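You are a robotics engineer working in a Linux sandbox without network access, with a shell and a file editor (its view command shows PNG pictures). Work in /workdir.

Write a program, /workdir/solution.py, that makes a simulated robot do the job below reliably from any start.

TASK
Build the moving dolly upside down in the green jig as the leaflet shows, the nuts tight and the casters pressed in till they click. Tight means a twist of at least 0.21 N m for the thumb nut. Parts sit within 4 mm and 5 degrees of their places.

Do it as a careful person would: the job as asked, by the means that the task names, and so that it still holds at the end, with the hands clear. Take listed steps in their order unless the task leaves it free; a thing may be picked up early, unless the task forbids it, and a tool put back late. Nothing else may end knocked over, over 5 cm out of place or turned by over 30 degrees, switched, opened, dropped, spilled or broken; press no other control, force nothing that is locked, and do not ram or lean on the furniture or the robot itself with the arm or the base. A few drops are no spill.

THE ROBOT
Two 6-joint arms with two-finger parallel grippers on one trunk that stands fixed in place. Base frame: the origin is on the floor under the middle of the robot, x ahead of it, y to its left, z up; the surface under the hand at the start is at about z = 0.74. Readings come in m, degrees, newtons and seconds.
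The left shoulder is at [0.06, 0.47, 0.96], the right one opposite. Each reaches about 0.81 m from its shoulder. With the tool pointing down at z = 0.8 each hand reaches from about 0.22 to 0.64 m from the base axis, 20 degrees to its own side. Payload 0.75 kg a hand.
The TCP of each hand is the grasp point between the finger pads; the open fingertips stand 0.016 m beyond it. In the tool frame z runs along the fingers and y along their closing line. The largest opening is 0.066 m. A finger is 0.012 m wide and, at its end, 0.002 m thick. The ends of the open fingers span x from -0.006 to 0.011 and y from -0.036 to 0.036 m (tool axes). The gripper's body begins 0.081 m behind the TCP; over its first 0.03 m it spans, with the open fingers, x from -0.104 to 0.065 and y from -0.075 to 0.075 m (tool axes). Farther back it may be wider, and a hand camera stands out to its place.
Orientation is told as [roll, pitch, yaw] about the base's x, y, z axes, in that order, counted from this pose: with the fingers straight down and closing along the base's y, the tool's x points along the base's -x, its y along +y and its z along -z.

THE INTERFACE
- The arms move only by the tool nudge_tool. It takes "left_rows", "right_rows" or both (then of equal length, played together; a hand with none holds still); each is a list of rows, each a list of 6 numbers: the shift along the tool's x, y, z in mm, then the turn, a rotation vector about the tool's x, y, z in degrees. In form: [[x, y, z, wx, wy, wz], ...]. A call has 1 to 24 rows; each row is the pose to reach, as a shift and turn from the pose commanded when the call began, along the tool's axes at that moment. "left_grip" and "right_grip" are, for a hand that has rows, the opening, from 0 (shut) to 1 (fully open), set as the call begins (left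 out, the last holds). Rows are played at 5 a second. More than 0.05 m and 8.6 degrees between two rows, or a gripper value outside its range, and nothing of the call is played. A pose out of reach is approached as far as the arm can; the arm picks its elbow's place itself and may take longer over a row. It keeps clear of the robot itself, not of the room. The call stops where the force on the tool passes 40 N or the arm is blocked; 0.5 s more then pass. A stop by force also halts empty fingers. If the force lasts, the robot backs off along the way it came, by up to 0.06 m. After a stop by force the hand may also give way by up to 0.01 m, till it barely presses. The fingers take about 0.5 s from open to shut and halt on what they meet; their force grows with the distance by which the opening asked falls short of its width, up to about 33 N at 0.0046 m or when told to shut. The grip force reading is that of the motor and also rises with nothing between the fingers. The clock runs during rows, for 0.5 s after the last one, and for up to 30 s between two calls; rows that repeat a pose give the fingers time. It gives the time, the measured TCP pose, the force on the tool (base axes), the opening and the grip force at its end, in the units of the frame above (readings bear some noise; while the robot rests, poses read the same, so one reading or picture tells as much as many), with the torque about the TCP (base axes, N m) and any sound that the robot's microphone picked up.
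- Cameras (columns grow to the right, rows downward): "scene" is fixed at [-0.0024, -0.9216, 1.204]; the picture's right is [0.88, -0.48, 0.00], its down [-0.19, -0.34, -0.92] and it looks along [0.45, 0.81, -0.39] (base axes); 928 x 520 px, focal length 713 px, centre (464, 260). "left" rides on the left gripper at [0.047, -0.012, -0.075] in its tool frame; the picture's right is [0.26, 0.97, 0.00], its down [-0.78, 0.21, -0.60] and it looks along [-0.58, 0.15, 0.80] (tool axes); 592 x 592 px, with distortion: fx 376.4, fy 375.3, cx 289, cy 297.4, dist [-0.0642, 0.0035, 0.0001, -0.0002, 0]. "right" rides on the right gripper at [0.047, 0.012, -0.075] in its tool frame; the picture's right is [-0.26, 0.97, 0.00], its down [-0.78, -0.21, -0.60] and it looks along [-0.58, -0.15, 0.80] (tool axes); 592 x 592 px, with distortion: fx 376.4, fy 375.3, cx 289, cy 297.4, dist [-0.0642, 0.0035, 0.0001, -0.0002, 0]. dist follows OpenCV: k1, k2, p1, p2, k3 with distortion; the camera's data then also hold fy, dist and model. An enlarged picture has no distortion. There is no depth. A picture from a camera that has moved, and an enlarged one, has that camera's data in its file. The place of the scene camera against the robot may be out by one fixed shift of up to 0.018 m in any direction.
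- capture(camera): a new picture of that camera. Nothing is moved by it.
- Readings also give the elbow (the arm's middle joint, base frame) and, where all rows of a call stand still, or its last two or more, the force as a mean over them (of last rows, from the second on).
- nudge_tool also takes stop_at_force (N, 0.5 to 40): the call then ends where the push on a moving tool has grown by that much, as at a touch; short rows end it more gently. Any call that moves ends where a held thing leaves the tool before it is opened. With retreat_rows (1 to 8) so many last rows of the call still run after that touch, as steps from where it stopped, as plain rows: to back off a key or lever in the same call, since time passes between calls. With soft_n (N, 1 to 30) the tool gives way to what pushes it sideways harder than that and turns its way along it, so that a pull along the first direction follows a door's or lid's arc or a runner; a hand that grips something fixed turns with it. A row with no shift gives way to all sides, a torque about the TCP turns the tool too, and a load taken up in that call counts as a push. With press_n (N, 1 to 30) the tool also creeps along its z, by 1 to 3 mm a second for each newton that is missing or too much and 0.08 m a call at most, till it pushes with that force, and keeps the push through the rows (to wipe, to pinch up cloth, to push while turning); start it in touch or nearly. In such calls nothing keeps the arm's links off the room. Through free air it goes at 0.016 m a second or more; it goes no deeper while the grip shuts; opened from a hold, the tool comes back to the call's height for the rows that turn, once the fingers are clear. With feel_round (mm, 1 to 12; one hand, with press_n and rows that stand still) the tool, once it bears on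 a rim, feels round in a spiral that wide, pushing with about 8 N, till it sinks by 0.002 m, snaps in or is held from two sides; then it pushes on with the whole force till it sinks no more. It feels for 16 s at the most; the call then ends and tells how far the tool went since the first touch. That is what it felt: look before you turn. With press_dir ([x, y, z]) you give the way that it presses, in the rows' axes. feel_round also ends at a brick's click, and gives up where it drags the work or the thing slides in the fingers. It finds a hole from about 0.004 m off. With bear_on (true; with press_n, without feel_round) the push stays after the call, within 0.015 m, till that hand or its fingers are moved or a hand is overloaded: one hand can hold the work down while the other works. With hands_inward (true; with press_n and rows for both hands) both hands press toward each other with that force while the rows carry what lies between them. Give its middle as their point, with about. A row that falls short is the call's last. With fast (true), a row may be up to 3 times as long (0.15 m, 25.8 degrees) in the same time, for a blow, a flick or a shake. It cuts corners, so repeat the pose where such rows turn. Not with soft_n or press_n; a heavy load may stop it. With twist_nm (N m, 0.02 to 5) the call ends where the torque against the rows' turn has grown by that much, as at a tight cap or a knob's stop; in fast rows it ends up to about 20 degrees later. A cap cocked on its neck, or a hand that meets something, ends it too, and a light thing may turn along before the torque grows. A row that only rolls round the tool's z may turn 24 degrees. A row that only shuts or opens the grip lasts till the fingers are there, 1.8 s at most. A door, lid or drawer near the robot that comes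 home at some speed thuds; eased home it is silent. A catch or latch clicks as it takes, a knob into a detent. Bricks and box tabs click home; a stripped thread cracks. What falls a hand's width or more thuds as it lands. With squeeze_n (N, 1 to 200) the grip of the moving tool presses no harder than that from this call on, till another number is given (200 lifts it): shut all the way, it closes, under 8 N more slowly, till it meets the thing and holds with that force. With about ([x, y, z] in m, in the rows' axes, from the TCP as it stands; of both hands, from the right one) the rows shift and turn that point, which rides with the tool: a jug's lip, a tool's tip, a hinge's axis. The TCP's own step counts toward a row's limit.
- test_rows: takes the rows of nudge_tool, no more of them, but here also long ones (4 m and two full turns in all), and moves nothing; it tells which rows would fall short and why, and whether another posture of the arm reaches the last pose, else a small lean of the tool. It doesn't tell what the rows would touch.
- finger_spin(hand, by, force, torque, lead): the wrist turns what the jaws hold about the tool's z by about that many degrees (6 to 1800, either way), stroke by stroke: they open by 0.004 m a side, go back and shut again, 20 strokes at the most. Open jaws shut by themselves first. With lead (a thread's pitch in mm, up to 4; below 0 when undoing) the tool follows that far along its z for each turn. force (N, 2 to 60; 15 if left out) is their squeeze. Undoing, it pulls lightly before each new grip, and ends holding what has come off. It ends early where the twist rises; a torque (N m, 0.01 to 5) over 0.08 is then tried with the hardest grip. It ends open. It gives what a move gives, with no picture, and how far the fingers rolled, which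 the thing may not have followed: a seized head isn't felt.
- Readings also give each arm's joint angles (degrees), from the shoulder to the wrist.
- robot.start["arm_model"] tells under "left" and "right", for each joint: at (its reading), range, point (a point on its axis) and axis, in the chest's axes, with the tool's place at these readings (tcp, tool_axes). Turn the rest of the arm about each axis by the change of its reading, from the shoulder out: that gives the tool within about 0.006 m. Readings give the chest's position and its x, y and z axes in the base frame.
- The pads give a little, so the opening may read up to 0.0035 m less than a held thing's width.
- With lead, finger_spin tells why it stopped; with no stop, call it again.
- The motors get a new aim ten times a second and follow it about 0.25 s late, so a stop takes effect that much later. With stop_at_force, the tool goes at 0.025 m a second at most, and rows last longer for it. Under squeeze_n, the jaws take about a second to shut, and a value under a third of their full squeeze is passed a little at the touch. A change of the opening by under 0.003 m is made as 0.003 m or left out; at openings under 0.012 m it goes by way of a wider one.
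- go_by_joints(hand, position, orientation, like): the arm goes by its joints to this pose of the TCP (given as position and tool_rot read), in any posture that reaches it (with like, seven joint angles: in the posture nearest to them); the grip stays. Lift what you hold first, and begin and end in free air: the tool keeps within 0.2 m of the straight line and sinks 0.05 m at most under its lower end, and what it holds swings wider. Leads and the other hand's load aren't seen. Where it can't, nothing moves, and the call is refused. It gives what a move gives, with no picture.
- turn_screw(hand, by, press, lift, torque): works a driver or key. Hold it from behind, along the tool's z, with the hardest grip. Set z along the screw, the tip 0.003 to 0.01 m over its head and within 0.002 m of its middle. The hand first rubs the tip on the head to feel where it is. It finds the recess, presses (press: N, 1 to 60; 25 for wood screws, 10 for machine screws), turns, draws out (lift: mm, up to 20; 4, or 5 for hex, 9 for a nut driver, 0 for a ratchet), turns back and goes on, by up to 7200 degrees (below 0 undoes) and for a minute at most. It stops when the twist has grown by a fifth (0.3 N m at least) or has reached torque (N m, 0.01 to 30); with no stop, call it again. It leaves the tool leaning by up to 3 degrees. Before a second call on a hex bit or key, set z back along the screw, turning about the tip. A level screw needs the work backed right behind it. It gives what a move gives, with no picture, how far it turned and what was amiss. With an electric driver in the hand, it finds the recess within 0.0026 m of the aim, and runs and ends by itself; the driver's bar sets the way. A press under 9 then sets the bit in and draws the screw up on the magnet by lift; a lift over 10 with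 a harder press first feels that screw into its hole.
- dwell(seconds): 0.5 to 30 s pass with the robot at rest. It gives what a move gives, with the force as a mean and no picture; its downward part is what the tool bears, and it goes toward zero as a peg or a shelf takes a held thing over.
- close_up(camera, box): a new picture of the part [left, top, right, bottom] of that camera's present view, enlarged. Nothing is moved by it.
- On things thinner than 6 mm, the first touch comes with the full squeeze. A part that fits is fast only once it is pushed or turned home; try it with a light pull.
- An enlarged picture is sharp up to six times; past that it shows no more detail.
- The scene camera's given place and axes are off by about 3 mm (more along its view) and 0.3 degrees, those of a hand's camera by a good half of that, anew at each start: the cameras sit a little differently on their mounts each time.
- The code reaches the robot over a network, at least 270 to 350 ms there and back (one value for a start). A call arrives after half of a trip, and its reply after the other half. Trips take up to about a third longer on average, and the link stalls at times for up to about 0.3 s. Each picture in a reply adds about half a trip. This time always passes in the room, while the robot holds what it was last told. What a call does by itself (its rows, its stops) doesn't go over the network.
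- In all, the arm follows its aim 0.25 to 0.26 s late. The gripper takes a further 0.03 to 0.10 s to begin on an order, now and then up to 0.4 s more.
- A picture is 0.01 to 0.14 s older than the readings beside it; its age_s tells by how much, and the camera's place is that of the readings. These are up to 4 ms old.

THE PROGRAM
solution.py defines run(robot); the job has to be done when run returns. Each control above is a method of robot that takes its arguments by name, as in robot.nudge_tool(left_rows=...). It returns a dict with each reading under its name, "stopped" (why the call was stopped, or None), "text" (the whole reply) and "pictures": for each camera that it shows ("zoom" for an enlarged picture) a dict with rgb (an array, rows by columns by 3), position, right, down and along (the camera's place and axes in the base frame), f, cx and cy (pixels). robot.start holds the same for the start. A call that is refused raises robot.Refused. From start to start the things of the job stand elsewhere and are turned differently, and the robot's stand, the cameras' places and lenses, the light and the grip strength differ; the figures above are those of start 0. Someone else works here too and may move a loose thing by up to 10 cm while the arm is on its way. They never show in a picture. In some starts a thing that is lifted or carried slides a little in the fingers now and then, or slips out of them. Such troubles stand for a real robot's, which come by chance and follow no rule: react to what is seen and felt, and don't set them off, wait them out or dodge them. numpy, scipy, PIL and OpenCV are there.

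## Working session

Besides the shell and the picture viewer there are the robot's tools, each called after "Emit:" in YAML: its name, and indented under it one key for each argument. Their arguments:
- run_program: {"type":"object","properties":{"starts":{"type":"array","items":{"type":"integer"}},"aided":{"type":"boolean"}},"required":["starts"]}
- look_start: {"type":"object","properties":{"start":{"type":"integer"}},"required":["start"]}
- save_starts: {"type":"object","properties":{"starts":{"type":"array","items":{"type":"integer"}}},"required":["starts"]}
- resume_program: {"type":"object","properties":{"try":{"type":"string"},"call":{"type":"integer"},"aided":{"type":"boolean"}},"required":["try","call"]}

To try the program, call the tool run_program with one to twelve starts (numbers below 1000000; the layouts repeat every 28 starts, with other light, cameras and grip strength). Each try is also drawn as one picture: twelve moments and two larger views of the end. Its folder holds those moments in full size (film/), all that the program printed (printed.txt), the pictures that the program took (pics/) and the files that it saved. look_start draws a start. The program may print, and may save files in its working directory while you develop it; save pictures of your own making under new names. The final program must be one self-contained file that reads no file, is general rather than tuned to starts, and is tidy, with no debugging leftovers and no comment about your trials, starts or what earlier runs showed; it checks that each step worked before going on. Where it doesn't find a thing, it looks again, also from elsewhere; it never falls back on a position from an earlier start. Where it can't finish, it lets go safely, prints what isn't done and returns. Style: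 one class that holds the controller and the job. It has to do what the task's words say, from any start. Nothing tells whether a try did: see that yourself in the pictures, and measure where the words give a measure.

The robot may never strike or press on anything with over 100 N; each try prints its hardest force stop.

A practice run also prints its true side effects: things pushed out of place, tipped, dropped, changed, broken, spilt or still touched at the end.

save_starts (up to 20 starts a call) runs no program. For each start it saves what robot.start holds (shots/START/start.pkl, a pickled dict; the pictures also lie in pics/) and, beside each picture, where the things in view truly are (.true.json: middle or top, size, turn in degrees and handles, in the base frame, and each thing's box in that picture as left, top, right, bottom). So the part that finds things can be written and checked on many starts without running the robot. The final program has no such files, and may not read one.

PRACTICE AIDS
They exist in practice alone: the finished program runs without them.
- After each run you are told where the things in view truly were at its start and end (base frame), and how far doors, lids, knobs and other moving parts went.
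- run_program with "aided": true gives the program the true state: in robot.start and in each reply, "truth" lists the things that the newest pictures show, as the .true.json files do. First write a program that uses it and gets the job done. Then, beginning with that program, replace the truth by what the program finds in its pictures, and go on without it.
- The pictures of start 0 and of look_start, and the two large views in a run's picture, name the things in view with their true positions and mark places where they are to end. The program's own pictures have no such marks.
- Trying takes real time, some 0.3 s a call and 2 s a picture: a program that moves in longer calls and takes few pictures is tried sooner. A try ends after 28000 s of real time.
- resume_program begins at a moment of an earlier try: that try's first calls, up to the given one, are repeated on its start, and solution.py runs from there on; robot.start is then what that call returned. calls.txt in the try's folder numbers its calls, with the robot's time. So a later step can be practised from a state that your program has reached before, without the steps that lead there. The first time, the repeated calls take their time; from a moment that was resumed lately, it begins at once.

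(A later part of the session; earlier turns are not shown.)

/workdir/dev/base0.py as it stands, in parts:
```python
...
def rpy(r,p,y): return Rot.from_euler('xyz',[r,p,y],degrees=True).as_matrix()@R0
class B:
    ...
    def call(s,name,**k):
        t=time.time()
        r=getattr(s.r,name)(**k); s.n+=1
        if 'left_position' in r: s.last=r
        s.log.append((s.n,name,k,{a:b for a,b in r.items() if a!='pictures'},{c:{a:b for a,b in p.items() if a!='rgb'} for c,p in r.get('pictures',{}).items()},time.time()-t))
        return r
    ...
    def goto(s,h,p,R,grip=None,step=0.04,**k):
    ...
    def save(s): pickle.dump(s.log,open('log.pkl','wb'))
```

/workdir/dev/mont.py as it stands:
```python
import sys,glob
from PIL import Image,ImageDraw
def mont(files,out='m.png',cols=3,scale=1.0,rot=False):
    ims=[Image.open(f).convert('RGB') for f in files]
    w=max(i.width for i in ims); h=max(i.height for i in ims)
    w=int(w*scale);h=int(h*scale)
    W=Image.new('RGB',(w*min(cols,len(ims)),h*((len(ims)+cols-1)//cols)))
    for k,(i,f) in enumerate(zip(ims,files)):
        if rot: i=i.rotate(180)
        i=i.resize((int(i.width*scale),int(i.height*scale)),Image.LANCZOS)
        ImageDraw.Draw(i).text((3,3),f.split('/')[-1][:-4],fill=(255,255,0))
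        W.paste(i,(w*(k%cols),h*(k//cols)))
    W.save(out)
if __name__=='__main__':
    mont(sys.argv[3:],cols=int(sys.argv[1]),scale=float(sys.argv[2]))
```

Emit:
run_program:
  starts: [5]

```text
start 5: the program ran to its end; ended at 19 s after 20 calls; force stops 0; side effects: none; picture: runs/004_start5/film.png
truly, at the start (base frame, m): middle slat middle [0.626, -0.053, 0.759], turned 0.0 degrees; carpeted rail middle [0.406, -0.295, 0.767], turned -86.0 degrees; long board middle [0.483, 0.14, 0.749], turned -2.0 degrees; carpeted rail middle [0.385, 0.303, 0.767], turned 93.0 degrees; long board middle [0.469, 0.221, 0.749], turned 0.0 degrees; washer middle [0.36, -0.493, 0.757], turned -90.0 degrees; washer middle [0.436, -0.494, 0.753], turned -88.0 degrees; washer middle [0.48, -0.493, 0.757], turned -90.0 degrees; washer middle [0.522, -0.498, 0.753], turned -86.0 degrees; thumb nut middle [0.557, -0.289, 0.747], turned -9.0 degrees; caster middle [0.288, -0.375, 0.755], turned -49.0 degrees; thumb nut middle [0.617, -0.218, 0.747], turned -33.0 degrees; caster middle [0.547, -0.439, 0.755], turned -108.0 degrees; thumb nut middle [0.326, -0.53, 0.747], turned -125.0 degrees; caster middle [0.689, -0.492, 0.755], turned -3.0 degrees; thumb nut middle [0.298, -0.451, 0.747], turned 177.0 degrees
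truly, at the end (base frame, m): middle slat middle [0.626, -0.053, 0.759], turned 0.0 degrees; carpeted rail middle [0.406, -0.295, 0.767], turned -86.0 degrees; long board middle [0.483, 0.14, 0.749], turned -2.0 degrees; carpeted rail middle [0.385, 0.303, 0.767], turned 93.0 degrees; long board middle [0.469, 0.221, 0.749], turned 0.0 degrees; washer middle [0.436, -0.494, 0.753], turned -88.0 degrees; washer middle [0.48, -0.493, 0.757], turned -90.0 degrees; washer middle [0.522, -0.498, 0.753], turned -86.0 degrees; thumb nut middle [0.557, -0.289, 0.747], turned -9.0 degrees; caster middle [0.288, -0.375, 0.755], turned -49.0 degrees; thumb nut middle [0.617, -0.218, 0.747], turned -33.0 degrees; caster middle [0.547, -0.439, 0.755], turned -108.0 degrees; thumb nut middle [0.326, -0.53, 0.747], turned -125.0 degrees; caster middle [0.689, -0.492, 0.755], turned -3.0 degrees; caster middle [0.775, -0.339, 0.755], turned 28.0 degrees; leaflet middle [0.765, -0.044, 0.873], turned -91.0 degrees
```

```bash
cd /workdir; ls runs/004*/pics/*.png | tr '\n' ' '; python3 dev/mont.py 2 1 $(ls runs/004*/pics/*zoom.png | sed -n '1p;6p;11p;13p;14p;15p')
```

```text
runs/004_start5/pics/000_left.png runs/004_start5/pics/000_right.png runs/004_start5/pics/000_scene.png runs/004_start5/pics/004_scene.png runs/004_start5/pics/005_zoom.png runs/004_start5/pics/006_zoom.png runs/004_start5/pics/007_zoom.png runs/004_start5/pics/008_zoom.png runs/004_start5/pics/009_zoom.png runs/004_start5/pics/010_zoom.png runs/004_start5/pics/011_zoom.png runs/004_start5/pics/012_zoom.png runs/004_start5/pics/013_zoom.png runs/004_start5/pics/015_zoom.png runs/004_start5/pics/016_zoom.png runs/004_start5/pics/017_zoom.png runs/004_start5/pics/018_zoom.png runs/004_start5/pics/019_zoom.png runs/004_start5/pics/020_zoom.png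 runs/004_start5/pics/023_right.png 
```

View /workdir/m.png

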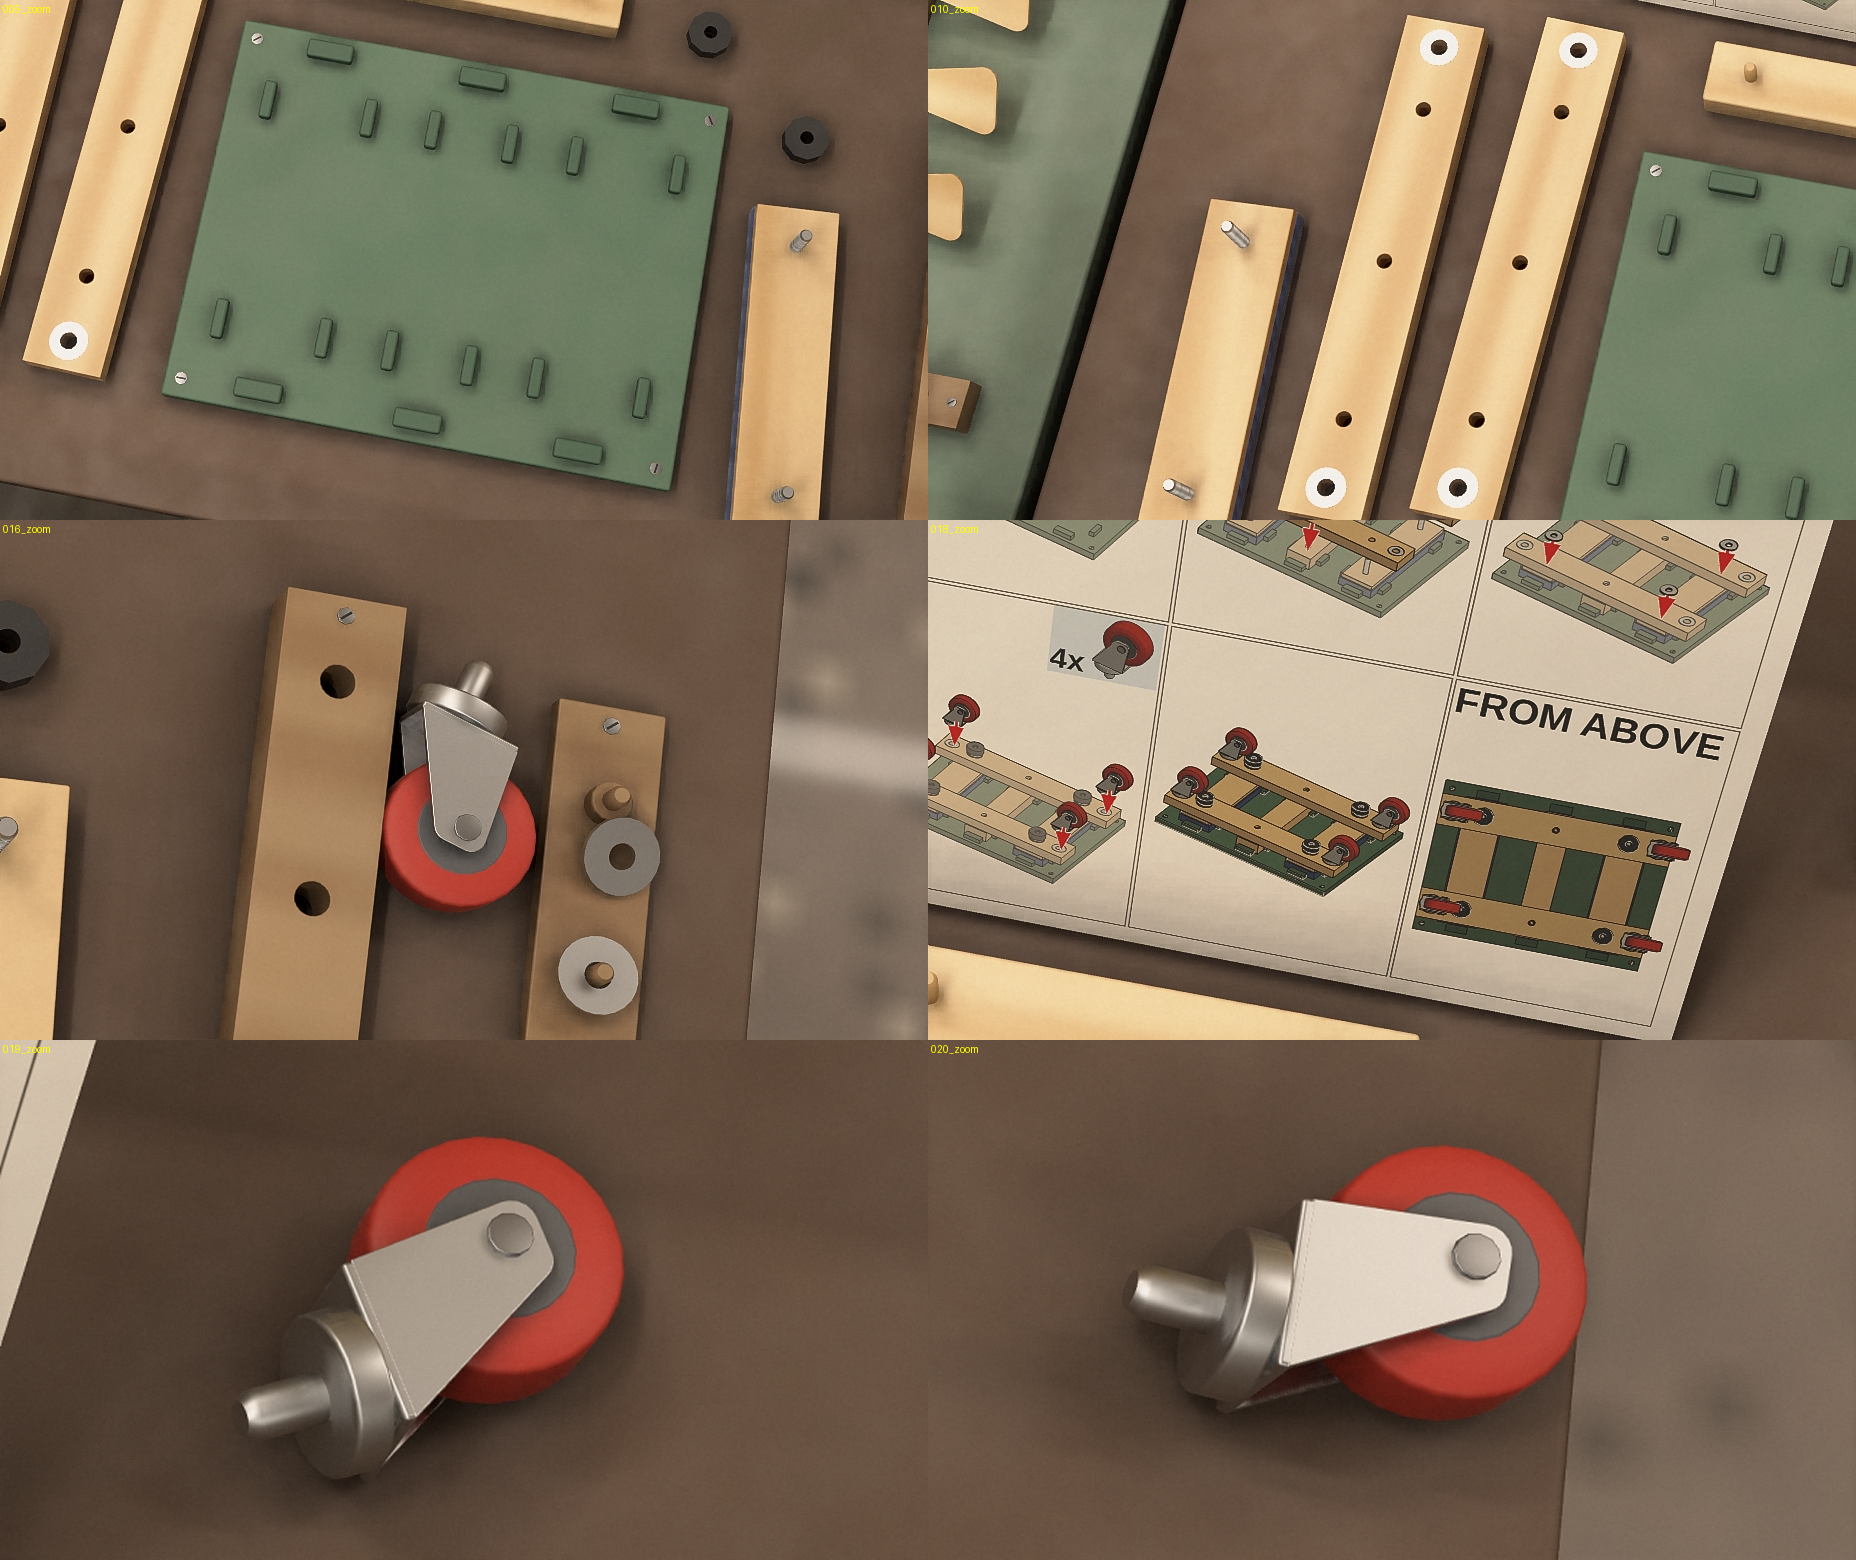

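```bash
cd /workdir; cat > dev/u.py <<'E'
import numpy as np,json,cv2,pickle,glob
from PIL import Image
def load(f):
    f=f.replace('.png','').replace('.json','')
    d=json.load(open(f+'.json')); d={k:(np.array(v) if isinstance(v,list) else v) for k,v in d.items()}
    d['rgb']=np.array(Image.open(f+'.png').convert('RGB')); return d
def back(d,uv,z):
    uv=np.array(uv,float).reshape(-1,2)
    K=np.array([[d['f'],0,d['cx']],[0,d.get('fy',d['f']),d['cy']],[0,0,1]])
    n=cv2.undistortPoints(uv[:,None],K,np.array(d.get('dist',[0]*5),float))[:,0]
    r=n[:,:1]*d['right']+n[:,1:]*d['down']+d['along']
    return d['position']+r*((z-d['position'][2])/r[:,2:])
E
python3 - <<'E'
import sys; sys.path.insert(0,'dev')
from u import *
np.set_printoptions(precision=1,suppress=True,linewidth=150)
d=load('runs/004_start5/pics/005_zoom')
print('corners',back(d,[[246,21],[729,107],[670,490],[163,393]],.75)*1000)
print('screws',back(d,[[257,38],[710,120],[655,468],[180,378]],.75)*1000)
print('stops',back(d,[[331,51],[482,79],[636,106],[258,390],[417,420],[577,451],[268,99],[368,118],[433,130],[510,143],[574,155],[677,174],[219,317],[324,337],[390,350],[469,365],[536,377],[641,397]],.756)*1000)
d=load('runs/004_start5/pics/010_zoom')
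print('board',back(d,np.array([[1439,47],[1423,109],[1384,261],[1343,419],[1326,487]])-[928,0],.758)*1000)
print('truth 469 221; ',back(d,np.array([[1578,50],[1561,112],[1520,262],[1476,419],[1457,487]])-[928,0],.758)*1000,'483 140')
d=load('runs/004_start5/pics/016_zoom')
print(back(d,np.array([[337,682],[312,898]])-[0,520],.76)*1000,back(d,np.array([[598,974]])-[0,520],.758)*1000)
d=pickle.load(open('shots/0/start.pkl','rb'))
print(d['arm_model']['right'])
E
```

```text
corners [[ 577.1   77.8  750. ]
 [ 577.5 -244.7  750. ]
 [ 325.4 -244.6  750. ]
 [ 325.9   77.1  750. ]]
screws [[ 566.8   68.2  750. ]
 [ 566.5 -233.8  750. ]
 [ 337.1 -233.4  750. ]
 [ 337.2   68.7  750. ]]
stops [[ 565.1   17.7  756. ]
 [ 564.5  -82.9  756. ]
 [ 565.  -184.5  756. ]
 [ 338.1   18.2  756. ]
 [ 338.2  -82.8  756. ]
 [ 337.7 -183.7  756. ]
 [ 525.2   51.4  756. ]
 [ 524.7  -15.   756. ]
 [ 524.5  -57.9  756. ]
 [ 525.2 -108.4  756. ]
 [ 524.9 -150.4  756. ]
 [ 524.7 -217.6  756. ]
 [ 378.8   52.   756. ]
 [ 378.6  -15.6  756. ]
 [ 378.2  -57.9  756. ]
 [ 378.1 -108.4  756. ]
 [ 378.4 -150.9  756. ]
 [ 378.2 -217.3  756. ]]
board [[619.2 219.1 758. ]
 [576.6 219.1 758. ]
 [475.2 218.9 758. ]
 [374.1 219.  758. ]
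 [332.  218.7 758. ]]
truth 469 221;  [[633.6 132.  758. ]
 [590.8 133.3 758. ]
 [490.1 136.4 758. ]
 [389.  140.2 758. ]
 [346.5 141.7 758. ]] 483 140
[[ 569.4 -406.6  760. ]
 [ 493.9 -406.7  760. ]] [[ 486.4 -502.8  758. ]]
{'at': [27.14, 4.28, 0.0, 92.16, 0.01, 84.72, 26.9], 'range': [[-175.0, 175.0], [-104.0, 70.0], [0.0, 0.0], [2.0, 178.0], [-175.0, 175.0], [-105.0, 126.0], [-175.0, 175.0]], 'point': [[0.06, -0.47, -0.048], [0.06, -0.47, 0.0], [0.06, -0.47, 0.0], [0.1328, -0.4327, 0.2947], [0.3096, -0.3421, 0.2723], [0.3981, -0.2967, 0.2611], [0.3962, -0.2977, 0.1564]], 'axis': [[0.0, 0.0, 1.0], [-0.4561, 0.8899, 0.0], [0.0, 0.0, 0.0], [-0.4561, 0.8899, 0.0], [0.8843, 0.4532, -0.1121], [-0.4561, 0.8899, 0.0002], [-0.018, -0.009, -0.9998]], 'slides': [False, False, False, False, False, False, False], 'tcp': [0.3946, -0.2985, 0.0614], 'tool_axes': [[-0.9998, -0.0032, 0.0172], [-0.0034, 1.0, -0.009], [-0.0172, -0.009, -0.9998]]}
```

```bash
cd /workdir; cat > dev/kin.py <<'E'
import numpy as np
from scipy.spatial.transform import Rotation as Rot
J6=[0,1,3,4,5,6]
def rod(w):
    t=np.linalg.norm(w)
    if t<1e-12: return np.eye(3)
    k=w/t; K=np.array([[0,-k[2],k[1]],[k[2],0,-k[0]],[-k[1],k[0],0]])
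    return np.eye(3)+np.sin(t)*K+(1-np.cos(t))*K@K
def logr(R): return Rot.from_matrix(R).as_rotvec()
class Kin:
    def __init__(s,start,h):
        m=start['arm_model'][h]; c=np.array(start['chest position'])
        s.at=np.radians(m['at'])[J6]; s.rng=np.radians(m['range'])[J6]
        s.P=np.array(m['point'])[J6]+c; s.A=np.array(m['axis'])[J6]; s.A/=np.linalg.norm(s.A,axis=1)[:,None]
        s.p=np.array(m['tcp'])+c; s.R=Rot.from_matrix(np.array(m['tool_axes']).T).as_matrix()
    def fk(s,q):
        R=np.eye(3);t=np.zeros(3);P=[];A=[]
        for j in range(6):
            P.append(R@s.P[j]+t);A.append(R@s.A[j])
            Rj=rod(s.A[j]*(q[j]-s.at[j])); t=t+R@(s.P[j]-Rj@s.P[j]); R=R@Rj
        p=R@s.p+t; P=np.array(P);A=np.array(A)
        s.PP=P;s.AA=A
        return p,R@s.R,np.vstack([np.cross(A,p-P).T,A.T])
    def ik(s,p,R,q):
        q=np.array(q,float)
        for i in range(60):
            p1,R1,J=s.fk(q); e=np.r_[p-p1,logr(R@R1.T)]
            if np.abs(e).max()<1e-6: break
            d=np.linalg.solve(J.T@J+1e-6*np.eye(6),J.T@e); q=np.clip(q+d*min(1,0.3/np.abs(d).max()),s.rng[:,0],s.rng[:,1])
        return q,np.abs(e).max()<1e-4
E
cat > solution.py <<'E'
import sys; sys.path.insert(0,'/workdir/dev')
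from base0 import *
from kin import *
def run(robot):
    b=B(robot); b.log.append((0,'start',{}, {a:v for a,v in robot.start.items() if a!='pictures'},{},0))
    rng=np.random.default_rng(1)
    park={'left':[0.25,0.45,1.05],'right':[0.25,-0.5,1.05]}
    poses=[]
    for h in park: b.goto(h,park[h],rpy(0,0,0))
    for h in ['right','left']:
        K=Kin(robot.start,h); n=0
        q=np.radians(b.last[h+'_joint angles'])[J6]
        cand=[]
        while len(cand)<22:
            R=rpy(rng.uniform(-30,30),rng.uniform(-30,25),0)@rod(np.array([0,0,rng.uniform(-1.7,1.7)]))
            look=R@np.array([-0.4,0,0.9]); 
            tgt=np.array([0.445,-0.08,0.75])+rng.normal(0,0.02,3)*[1,1,0]
            p=tgt-look*rng.uniform(0.2,0.36)-R@[0.047,0,-0.075]
            if p[2]<0.87 or p[0]>0.53 or p[0]<0.22 or look[2]>-0.6: continue
            q1,ok=K.ik(p,R,q)
            if ok and q1[2]>0.35 and abs(q1[5])<2.6 and abs(q1[3])<1.2: cand.append((q1,p,R))
        cand.sort(key=lambda c:c[0][5])
        for k,(q1,p,R) in enumerate(cand):
            r=b.goto(h,p,R); b.call('capture',camera=h); poses.append((b.n,h,p,R))
            if k%7==3:
                for d in ([0.02,0,0],[-0.02,0,0],[0,0.02,0.02],[0,-0.02,-0.02]):
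                    b.goto(h,p+d,R@rod(np.array([0.05,0.05,0.05])*np.sign(sum(d)))); b.goto(h,p,R); b.call('capture',camera=h); poses.append((b.n,h,p,R))
        b.goto(h,park[h],rpy(0,0,0))
    b.save(); pickle.dump(poses,open('poses.pkl','wb'))
E
```

```text
(no output)
```

Emit:
run_program:
  starts: [1,2,3]

```text
start 1: the program ran to its end; ended at 170 s after 164 calls; force stops 0; side effects: none; picture: runs/005_start1/film.png
truly, at the start (base frame, m): middle slat middle [0.625, -0.126, 0.759], turned -3.0 degrees; carpeted rail middle [0.379, -0.32, 0.767], turned -90.0 degrees; long board middle [0.495, 0.145, 0.749], turned 1.0 degrees; carpeted rail middle [0.514, 0.36, 0.767], turned 51.0 degrees; long board middle [0.473, 0.223, 0.749], turned 2.0 degrees; washer middle [0.36, -0.493, 0.757], turned -90.0 degrees; washer middle [0.42, -0.493, 0.757], turned -90.0 degrees; washer middle [0.48, -0.493, 0.757], turned -90.0 degrees; washer middle [0.524, -0.495, 0.753], turned -90.0 degrees; thumb nut middle [0.63, -0.283, 0.747], turned -17.0 degrees; caster middle [0.545, -0.293, 0.755], turned -92.0 degrees; thumb nut middle [0.429, -0.443, 0.747], turned 120.0 degrees; caster middle [0.284, -0.465, 0.755], turned -34.0 degrees; thumb nut middle [0.62, -0.494, 0.747], turned 113.0 degrees; caster middle [0.622, -0.389, 0.755], turned -4.0 degrees; thumb nut middle [0.533, -0.454, 0.747], turned 163.0 degrees
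truly, at the end (base frame, m): middle slat middle [0.625, -0.126, 0.759], turned -3.0 degrees; carpeted rail middle [0.379, -0.32, 0.767], turned -90.0 degrees; long board middle [0.495, 0.145, 0.749], turned 1.0 degrees; carpeted rail middle [0.514, 0.36, 0.767], turned 51.0 degrees; long board middle [0.473, 0.223, 0.749], turned 2.0 degrees; washer middle [0.36, -0.493, 0.757], turned -90.0 degrees; washer middle [0.42, -0.493, 0.757], turned -90.0 degrees; washer middle [0.48, -0.493, 0.757], turned -90.0 degrees; washer middle [0.524, -0.495, 0.753], turned -90.0 degrees; thumb nut middle [0.63, -0.283, 0.747], turned -17.0 degrees; caster middle [0.545, -0.293, 0.755], turned -92.0 degrees; thumb nut middle [0.429, -0.443, 0.747], turned 120.0 degrees; caster middle [0.284, -0.465, 0.755], turned -34.0 degrees; thumb nut middle [0.62, -0.494, 0.747], turned 113.0 degrees; caster middle [0.622, -0.389, 0.755], turned -4.0 degrees; thumb nut middle [0.533, -0.454, 0.747], turned 163.0 degrees

start 2: the program ran to its end; ended at 174 s after 164 calls; force stops 0; side effects: none; picture: runs/005_start2/film.png
truly, at the start (base frame, m): middle slat middle [0.628, -0.096, 0.759], turned -177.0 degrees; carpeted rail middle [0.387, -0.32, 0.767], turned -83.0 degrees; long board middle [0.419, 0.115, 0.749], turned 179.0 degrees; carpeted rail middle [0.43, 0.383, 0.767], turned -108.0 degrees; long board middle [0.581, 0.245, 0.749], turned -11.0 degrees; washer middle [0.36, -0.493, 0.757], turned -90.0 degrees; washer middle [0.42, -0.491, 0.757], turned -88.0 degrees; washer middle [0.48, -0.493, 0.757], turned -90.0 degrees; washer middle [0.54, -0.493, 0.757], turned -90.0 degrees; thumb nut middle [0.625, -0.325, 0.747], turned 60.0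 degrees; caster middle [0.292, -0.237, 0.755], turned 155.0 degrees; thumb nut middle [0.636, -0.251, 0.747], turned -74.0 degrees; caster middle [0.278, -0.423, 0.755], turned 162.0 degrees; thumb nut middle [0.529, -0.336, 0.747], turned 64.0 degrees; caster middle [0.594, -0.447, 0.755], turned 49.0 degrees; thumb nut middle [0.713, -0.507, 0.747], turned -4.0 degrees
truly, at the end (base frame, m): middle slat middle [0.628, -0.096, 0.759], turned -177.0 degrees; carpeted rail middle [0.387, -0.32, 0.767], turned -83.0 degrees; long board middle [0.419, 0.115, 0.749], turned 179.0 degrees; carpeted rail middle [0.43, 0.383, 0.767], turned -108.0 degrees; long board middle [0.581, 0.245, 0.749], turned -11.0 degrees; washer middle [0.36, -0.493, 0.757], turned -90.0 degrees; washer middle [0.42, -0.491, 0.757], turned -88.0 degrees; washer middle [0.48, -0.493, 0.757], turned -90.0 degrees; washer middle [0.54, -0.493, 0.757], turned -90.0 degrees; thumb nut middle [0.625, -0.325, 0.747], turned 60.0 degrees; caster middle [0.292, -0.237, 0.755], turned 155.0 degrees; thumb nut middle [0.636, -0.251, 0.747], turned -74.0 degrees; caster middle [0.278, -0.423, 0.755], turned 162.0 degrees; thumb nut middle [0.529, -0.336, 0.747], turned 64.0 degrees; caster middle [0.594, -0.447, 0.755], turned 49.0 degrees; thumb nut middle [0.713, -0.507, 0.747], turned -4.0 degrees

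start 3: the program ran to its end; ended at 183 s after 164 calls; force stops 0; side effects: none; picture: runs/005_start3/film.png
truly, at the start (base frame, m): middle slat middle [0.621, -0.078, 0.759], turned 0.0 degrees; carpeted rail middle [0.405, -0.306, 0.767], turned -90.0 degrees; long board middle [0.464, 0.135, 0.749], turned -7.0 degrees; carpeted rail middle [0.525, 0.321, 0.767], turned -81.0 degrees; long board middle [0.46, 0.225, 0.749], turned 0.0 degrees; washer middle [0.36, -0.493, 0.757], turned -90.0 degrees; washer middle [0.42, -0.492, 0.757], turned -88.0 degrees; washer middle [0.497, -0.496, 0.753], turned -91.0 degrees; washer middle [0.54, -0.493, 0.757], turned -90.0 degrees; thumb nut middle [0.711, -0.48, 0.747], turned -73.0 degrees; caster middle [0.281, -0.39, 0.755], turned 147.0 degrees; thumb nut middle [0.615, -0.287, 0.747], turned 118.0 degrees; caster middle [0.286, -0.475, 0.755], turned -119.0 degrees; thumb nut middle [0.594, -0.346, 0.747], turned -89.0 degrees; caster middle [0.698, -0.367, 0.755], turned 39.0 degrees; thumb nut middle [0.637, -0.464, 0.747], turned 82.0 degrees
truly, at the end (base frame, m): middle slat middle [0.621, -0.078, 0.759], turned 0.0 degrees; carpeted rail middle [0.405, -0.306, 0.767], turned -90.0 degrees; long board middle [0.464, 0.135, 0.749], turned -7.0 degrees; carpeted rail middle [0.525, 0.321, 0.767], turned -81.0 degrees; long board middle [0.46, 0.225, 0.749], turned 0.0 degrees; washer middle [0.36, -0.493, 0.757], turned -90.0 degrees; washer middle [0.42, -0.492, 0.757], turned -88.0 degrees; washer middle [0.497, -0.496, 0.753], turned -91.0 degrees; washer middle [0.54, -0.493, 0.757], turned -90.0 degrees; thumb nut middle [0.711, -0.48, 0.747], turned -73.0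 degrees; caster middle [0.281, -0.39, 0.755], turned 147.0 degrees; thumb nut middle [0.615, -0.287, 0.747], turned 118.0 degrees; caster middle [0.286, -0.475, 0.755], turned -119.0 degrees; thumb nut middle [0.594, -0.346, 0.747], turned -89.0 degrees; caster middle [0.698, -0.367, 0.755], turned 39.0 degrees; thumb nut middle [0.637, -0.464, 0.747], turned 82.0 degrees
```

```bash
cd /workdir; cat > dev/an1.py <<'E'
import sys; sys.path.insert(0,'dev')
from base0 import *; from kin import *
np.set_printoptions(precision=2,suppress=True,linewidth=170)
for run in ['005_start1','005_start2','005_start3']:
    log=pickle.load(open(f'runs/{run}/log.pkl','rb')); poses=pickle.load(open(f'runs/{run}/poses.pkl','rb'))
    start=log[0][3]; L={l[0]:l for l in log}
    for h in ['right','left']:
        K=Kin(start,h); E=[];T=[];D=[];Q=[]
        for n,hh,p,R in poses:
            if hh!=h: continue
            r=L[n-1][3]; q=np.radians(r[h+'_joint angles'])[J6]
            pr,Rr=np.array(r[h+'_position']),rpy(*r[h+'_tool_rot'])
            qr,_=K.ik(pr,Rr,q); qc,_=K.ik(p,R,q)
            _,_,J=K.fk(qr); tau=J.T@np.r_[r[h+'_ft_force'],r[h+'_ft_torque']]
            E.append(np.degrees(qc-qr));T.append(tau);D.append(np.degrees(qr-q));Q.append(qr)
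        E,T,D=map(np.array,(E,T,D))
        print(run,h,'ik-read',D.mean(0),D.std(0))
        for j in range(6):
            c=np.polyfit(T[:,j],E[:,j],1); print('  j',j,'deg/Nm',c,'res',np.std(E[:,j]-np.polyval(c,T[:,j])).round(3),'E pct',np.percentile(E[:,j],[0,10,25,50,75,90,100]))
E
python3 dev/an1.py
```

```text
005_start1 right ik-read [-0.03  0.   -0.03  0.    0.04 -0.02] [0.03 0.04 0.08 0.04 0.05 0.06]
  j 0 deg/Nm [-0.03  0.06] res 0.254 E pct [-0.59 -0.26 -0.17  0.09  0.27  0.37  0.45]
  j 1 deg/Nm [ 0.66 -1.19] res 0.583 E pct [-2.56 -1.98 -1.2  -0.69 -0.08  0.21  0.68]
  j 2 deg/Nm [-0.22  0.4 ] res 0.521 E pct [-1.4  -0.82 -0.4   0.49  1.02  1.45  2.48]
  j 3 deg/Nm [-0.18  0.41] res 0.386 E pct [-0.23  0.05  0.12  0.32  0.7   0.89  1.39]
  j 4 deg/Nm [ 0.12 -0.43] res 0.35 E pct [-1.23 -0.99 -0.77 -0.48 -0.1   0.22  0.63]
  j 5 deg/Nm [-3.13 -0.18] res 0.324 E pct [-1.37 -0.57 -0.16  0.11  0.2   0.45  0.65]
005_start1 left ik-read [-0.    0.03 -0.11 -0.01  0.07  0.02] [0.03 0.06 0.09 0.04 0.07 0.06]
  j 0 deg/Nm [-0.   -0.37] res 0.283 E pct [-1.01 -0.7  -0.57 -0.42 -0.15 -0.05  0.28]
  j 1 deg/Nm [0.21 0.53] res 1.122 E pct [-1.32 -0.68 -0.35  0.44  1.41  2.22  3.52]
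  j 2 deg/Nm [-0.2  -1.81] res 1.451 E pct [-6.73 -3.92 -2.55 -1.46 -0.73 -0.21  0.99]
  j 3 deg/Nm [0.3  0.03] res 0.564 E pct [-1.12 -0.64 -0.32 -0.06  0.35  0.65  1.51]
  j 4 deg/Nm [0.03 1.46] res 0.875 E pct [-0.02  0.22  1.    1.5   1.89  2.26  3.71]
  j 5 deg/Nm [-2.16 -0.61] res 0.731 E pct [-2.32 -1.34 -0.93 -0.46 -0.02  0.43  1.23]
005_start2 right ik-read [ 0.01  0.02 -0.02  0.   -0.02  0.02] [0.03 0.06 0.1  0.04 0.07 0.05]
  j 0 deg/Nm [-0.04  0.05] res 0.271 E pct [-0.53 -0.38 -0.17  0.14  0.25  0.36  0.45]
  j 1 deg/Nm [ 0.67 -1.07] res 0.687 E pct [-3.09 -2.01 -1.13 -0.55  0.15  0.41  0.62]
  j 2 deg/Nm [-0.26  0.35] res 0.656 E pct [-1.24 -1.08 -0.74  0.47  0.74  1.19  3.59]
  j 3 deg/Nm [-0.19  0.48] res 0.26 E pct [0.05 0.17 0.27 0.48 0.72 0.86 0.95]
  j 4 deg/Nm [ 0.17 -0.3 ] res 0.33 E pct [-1.84 -0.76 -0.61 -0.21  0.14  0.46  0.73]
  j 5 deg/Nm [-3.46 -0.23] res 0.207 E pct [-0.97 -0.57 -0.24  0.13  0.21  0.34  0.59]
005_start2 left ik-read [-0.02 -0.01  0.05  0.   -0.02 -0.02] [0.03 0.05 0.1  0.04 0.07 0.06]
  j 0 deg/Nm [ 0.01 -0.33] res 0.277 E pct [-0.84 -0.66 -0.52 -0.39 -0.16  0.04  0.37]
  j 1 deg/Nm [0.11 0.77] res 1.088 E pct [-1.21 -0.29  0.01  0.66  1.75  2.21  3.23]
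  j 2 deg/Nm [-0.19 -2.04] res 1.168 E pct [-5.77 -3.55 -3.11 -2.14 -1.14 -0.52  0.22]
  j 3 deg/Nm [-0.05 -0.17] res 0.548 E pct [-1.41 -0.79 -0.51 -0.23  0.17  0.52  0.97]
  j 4 deg/Nm [0.03 1.53] res 0.836 E pct [-0.17  0.32  1.06  1.61  2.11  2.3   3.58]
  j 5 deg/Nm [-0.93 -0.39] res 0.719 E pct [-1.75 -1.36 -0.95 -0.28  0.3   0.45  0.97]
005_start3 right ik-read [-0.01  0.   -0.02  0.01  0.01 -0.02] [0.03 0.04 0.07 0.05 0.05 0.06]
  j 0 deg/Nm [-0.05  0.05] res 0.277 E pct [-0.6  -0.3  -0.2   0.1   0.28  0.41  0.5 ]
  j 1 deg/Nm [ 0.58 -1.19] res 0.701 E pct [-2.42 -2.03 -1.45 -0.49 -0.15  0.25  0.45]
  j 2 deg/Nm [-0.24  0.05] res 0.67 E pct [-1.93 -1.67 -0.7   0.3   0.54  1.    2.67]
  j 3 deg/Nm [-0.27  0.79] res 0.405 E pct [0.25 0.39 0.43 0.75 1.03 1.31 1.81]
  j 4 deg/Nm [ 0.14 -0.15] res 0.43 E pct [-1.25 -0.78 -0.53 -0.21  0.26  0.77  0.82]
  j 5 deg/Nm [-3.05 -0.35] res 0.409 E pct [-1.41 -0.97 -0.37  0.03  0.14  0.37  0.78]
005_start3 left ik-read [-0.01 -0.01  0.03  0.01 -0.03 -0.02] [0.03 0.06 0.11 0.04 0.08 0.04]
  j 0 deg/Nm [ 0.04 -0.17] res 0.323 E pct [-0.77 -0.57 -0.34 -0.21 -0.01  0.14  0.88]
  j 1 deg/Nm [0.21 0.78] res 0.904 E pct [-0.89 -0.34  0.    1.    1.57  1.89  2.89]
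  j 2 deg/Nm [-0.18 -2.13] res 0.991 E pct [-5.03 -3.61 -2.63 -2.08 -1.36 -0.57 -0.1 ]
  j 3 deg/Nm [-0.09 -0.08] res 0.529 E pct [-1.38 -0.84 -0.27 -0.07  0.21  0.61  0.91]
  j 4 deg/Nm [0.04 1.44] res 0.69 E pct [-0.44  0.61  1.    1.54  1.81  2.19  3.06]
  j 5 deg/Nm [-2.5  -0.23] res 0.705 E pct [-1.2  -1.03 -0.72 -0.04  0.47  0.85  1.52]
```

```bash
cd /workdir; cat > dev/an2.py <<'E'
import sys; sys.path.insert(0,'dev')
from base0 import *; from kin import *
from scipy.optimize import least_squares
np.set_printoptions(precision=2,suppress=True,linewidth=170)
for run in ['005_start1','005_start2']:
    log=pickle.load(open(f'runs/{run}/log.pkl','rb')); start=log[0][3]
    for h in ['right','left']:
        K=Kin(start,h); S=[]; prev=start
        def st(r):
            q=np.radians(r[h+'_joint angles'])[J6]; pr,Rr=np.array(r[h+'_position']),rpy(*r[h+'_tool_rot'])
            qr,_=K.ik(pr,Rr,q); _,_,J=K.fk(qr); tau=J.T@np.r_[r[h+'_ft_force'],r[h+'_ft_torque']]
            return pr,Rr,J,tau,qr
        for l in log[1:]:
            if l[1]!='nudge_tool': continue
            if h+'_rows' in l[2]: S.append((st(prev),np.array(l[2][h+'_rows'][-1]),st(l[3])))
            prev=l[3]
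        for hyp in ['cmd','meas','meas2']:
            def res(c):
                o=[]
                for a,row,b in S:
                    ea=a[2]@(np.radians(c)*a[3]); eb=b[2]@(np.radians(c)*b[3])
                    pa=a[0]+ea[:3];Ra=rod(ea[3:])@a[1]; pb=b[0]+eb[:3];Rb=rod(eb[3:])@b[1]
                    Ax=Ra if hyp=='cmd' else a[1]
                    pn=pa+Ax@row[:3]/1000; Rn=rod(Ax@np.radians(row[3:]))@Ra if hyp!='meas2' else Ra@rod(np.radians(row[3:]))
                    o.append(np.r_[(pn-pb)*1000,np.degrees(logr(Rn@Rb.T))*5])
                return np.array(o)
            f=least_squares(lambda c:res(c).ravel(),np.ones(6)*.2,loss='soft_l1')
            print(run,h,hyp,f.x,'med abs',np.median(np.abs(res(f.x)),0),np.abs(res(f.x)).max(0))
        T=np.array([b[3] for a,r,b in S]); dq=np.array([b[4]-a[4] for a,r,b in S])
        for j in range(6):
            print('  ',j,'tau pos',np.percentile(T[dq[:,j]>0.03,j],[10,50,90]),'neg',np.percentile(T[dq[:,j]<-0.03,j],[10,50,90]))
E
python3 dev/an2.py
```

```text
005_start1 right cmd [ 0.05  0.27  0.01 -0.13 -0.04 -2.86] med abs [2.08 2.05 2.22 2.07 1.29 1.21] [ 7.53  6.34 14.38 10.16  8.7   6.69]
005_start1 right meas [ 0.05  0.3  -0.01 -0.11 -0.03 -2.56] med abs [2.07 1.88 2.21 2.04 1.47 1.08] [ 7.08  6.11 14.94 11.32  9.03  6.19]
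005_start1 right meas2 [ 0.05  0.28 -0.   -0.12 -0.03 -2.69] med abs [2.05 1.97 2.25 2.11 1.33 1.23] [ 7.18  6.19 14.66 10.28  8.76  6.37]
   0 tau pos [-1.66 -0.39  1.02] neg [-0.76  0.37  1.88]
   1 tau pos [0.87 1.25 1.96] neg [-0.78 -0.13  0.47]
   2 tau pos [-4.44 -3.15 -2.41] neg [2.83 3.72 4.45]
   3 tau pos [-0.56 -0.15  0.17] neg [-0.32 -0.03  0.36]
   4 tau pos [1.05 2.82 4.03] neg [-4.21 -2.11 -1.49]
   5 tau pos [-0.16 -0.09 -0.03] neg [0.03 0.1  0.12]
005_start1 left cmd [ 0.05 -0.2   0.18  0.21 -0.16 -2.63] med abs [2.35 2.3  3.57 1.97 1.52 1.01] [ 6.46  9.91 12.55  7.15  6.93  4.25]
005_start1 left meas [ 0.06 -0.16  0.17  0.38 -0.15 -2.65] med abs [2.4  2.12 4.06 2.26 1.63 1.08] [ 6.11 10.   11.92  8.15  7.29  3.99]
005_start1 left meas2 [ 0.05 -0.17  0.17  0.26 -0.16 -2.62] med abs [2.39 2.19 3.9  1.99 1.52 1.  ] [ 6.2   9.93 11.64  7.42  7.18  4.2 ]
   0 tau pos [-1.   -0.21  0.52] neg [-1.09  0.03  1.46]
   1 tau pos [0.17 0.99 2.17] neg [-1.08  0.28  2.3 ]
   2 tau pos [-4.33 -3.23 -1.35] neg [2.23 3.79 4.49]
   3 tau pos [-0.4   0.03  0.28] neg [-0.33 -0.09  0.05]
   4 tau pos [-2.79  2.5   3.8 ] neg [-3.59 -1.35  2.59]
   5 tau pos [-0.14 -0.11 -0.07] neg [0.08 0.1  0.14]
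005_start2 right cmd [ 0.01  0.28  0.   -0.42 -0.01 -2.72] med abs [2.59 2.38 2.63 1.63 1.45 1.07] [ 5.57  6.05 11.53 10.52  6.86  4.65]
005_start2 right meas [ 0.02  0.3  -0.01 -0.41  0.01 -2.35] med abs [2.6  2.28 2.91 1.64 1.35 1.08] [ 7.44  5.86 11.69 12.24  6.73  4.2 ]
005_start2 right meas2 [ 0.01  0.3  -0.01 -0.44  0.01 -2.51] med abs [2.55 2.25 2.94 1.65 1.43 1.07] [ 7.54  5.97 11.71 10.62  6.84  4.82]
   0 tau pos [-1.33 -0.12  0.73] neg [-0.15  0.21  1.62]
   1 tau pos [0.92 1.22 1.85] neg [-1.05 -0.04  0.54]
   2 tau pos [-4.37 -3.22 -2.31] neg [3.15 3.58 4.23]
   3 tau pos [-0.54 -0.25  0.23] neg [-0.24 -0.02  0.48]
   4 tau pos [0.71 2.74 3.84] neg [-3.95 -2.31 -1.37]
   5 tau pos [-0.16 -0.1  -0.04] neg [0.05 0.11 0.13]
005_start2 left cmd [ 0.1  -0.26  0.24 -0.09 -0.23 -2.29] med abs [2.24 2.66 3.03 1.74 1.62 1.43] [8.08 9.09 9.79 8.09 8.99 4.32]
005_start2 left meas [ 0.1  -0.19  0.22 -0.12 -0.22 -2.21] med abs [2.12 2.9  3.03 1.97 1.46 1.29] [ 7.95  8.93 10.41  9.64  9.32  4.35]
005_start2 left meas2 [ 0.1  -0.23  0.24 -0.14 -0.24 -2.17] med abs [2.07 2.94 3.01 1.76 1.56 1.49] [8.01 9.06 9.5  8.11 9.25 4.53]
   0 tau pos [-0.75 -0.19  1.19] neg [-1.17  0.15  1.71]
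   1 tau pos [0.76 1.22 2.73] neg [-1.05  0.02  2.93]
   2 tau pos [-4.48 -3.6  -1.69] neg [3.67 4.23 5.25]
   3 tau pos [-0.47 -0.09  0.4 ] neg [-0.29 -0.06  0.31]
   4 tau pos [-2.83  2.86  4.34] neg [-3.63 -0.84  3.01]
   5 tau pos [-0.13 -0.09 -0.01] neg [0.05 0.08 0.11]
```

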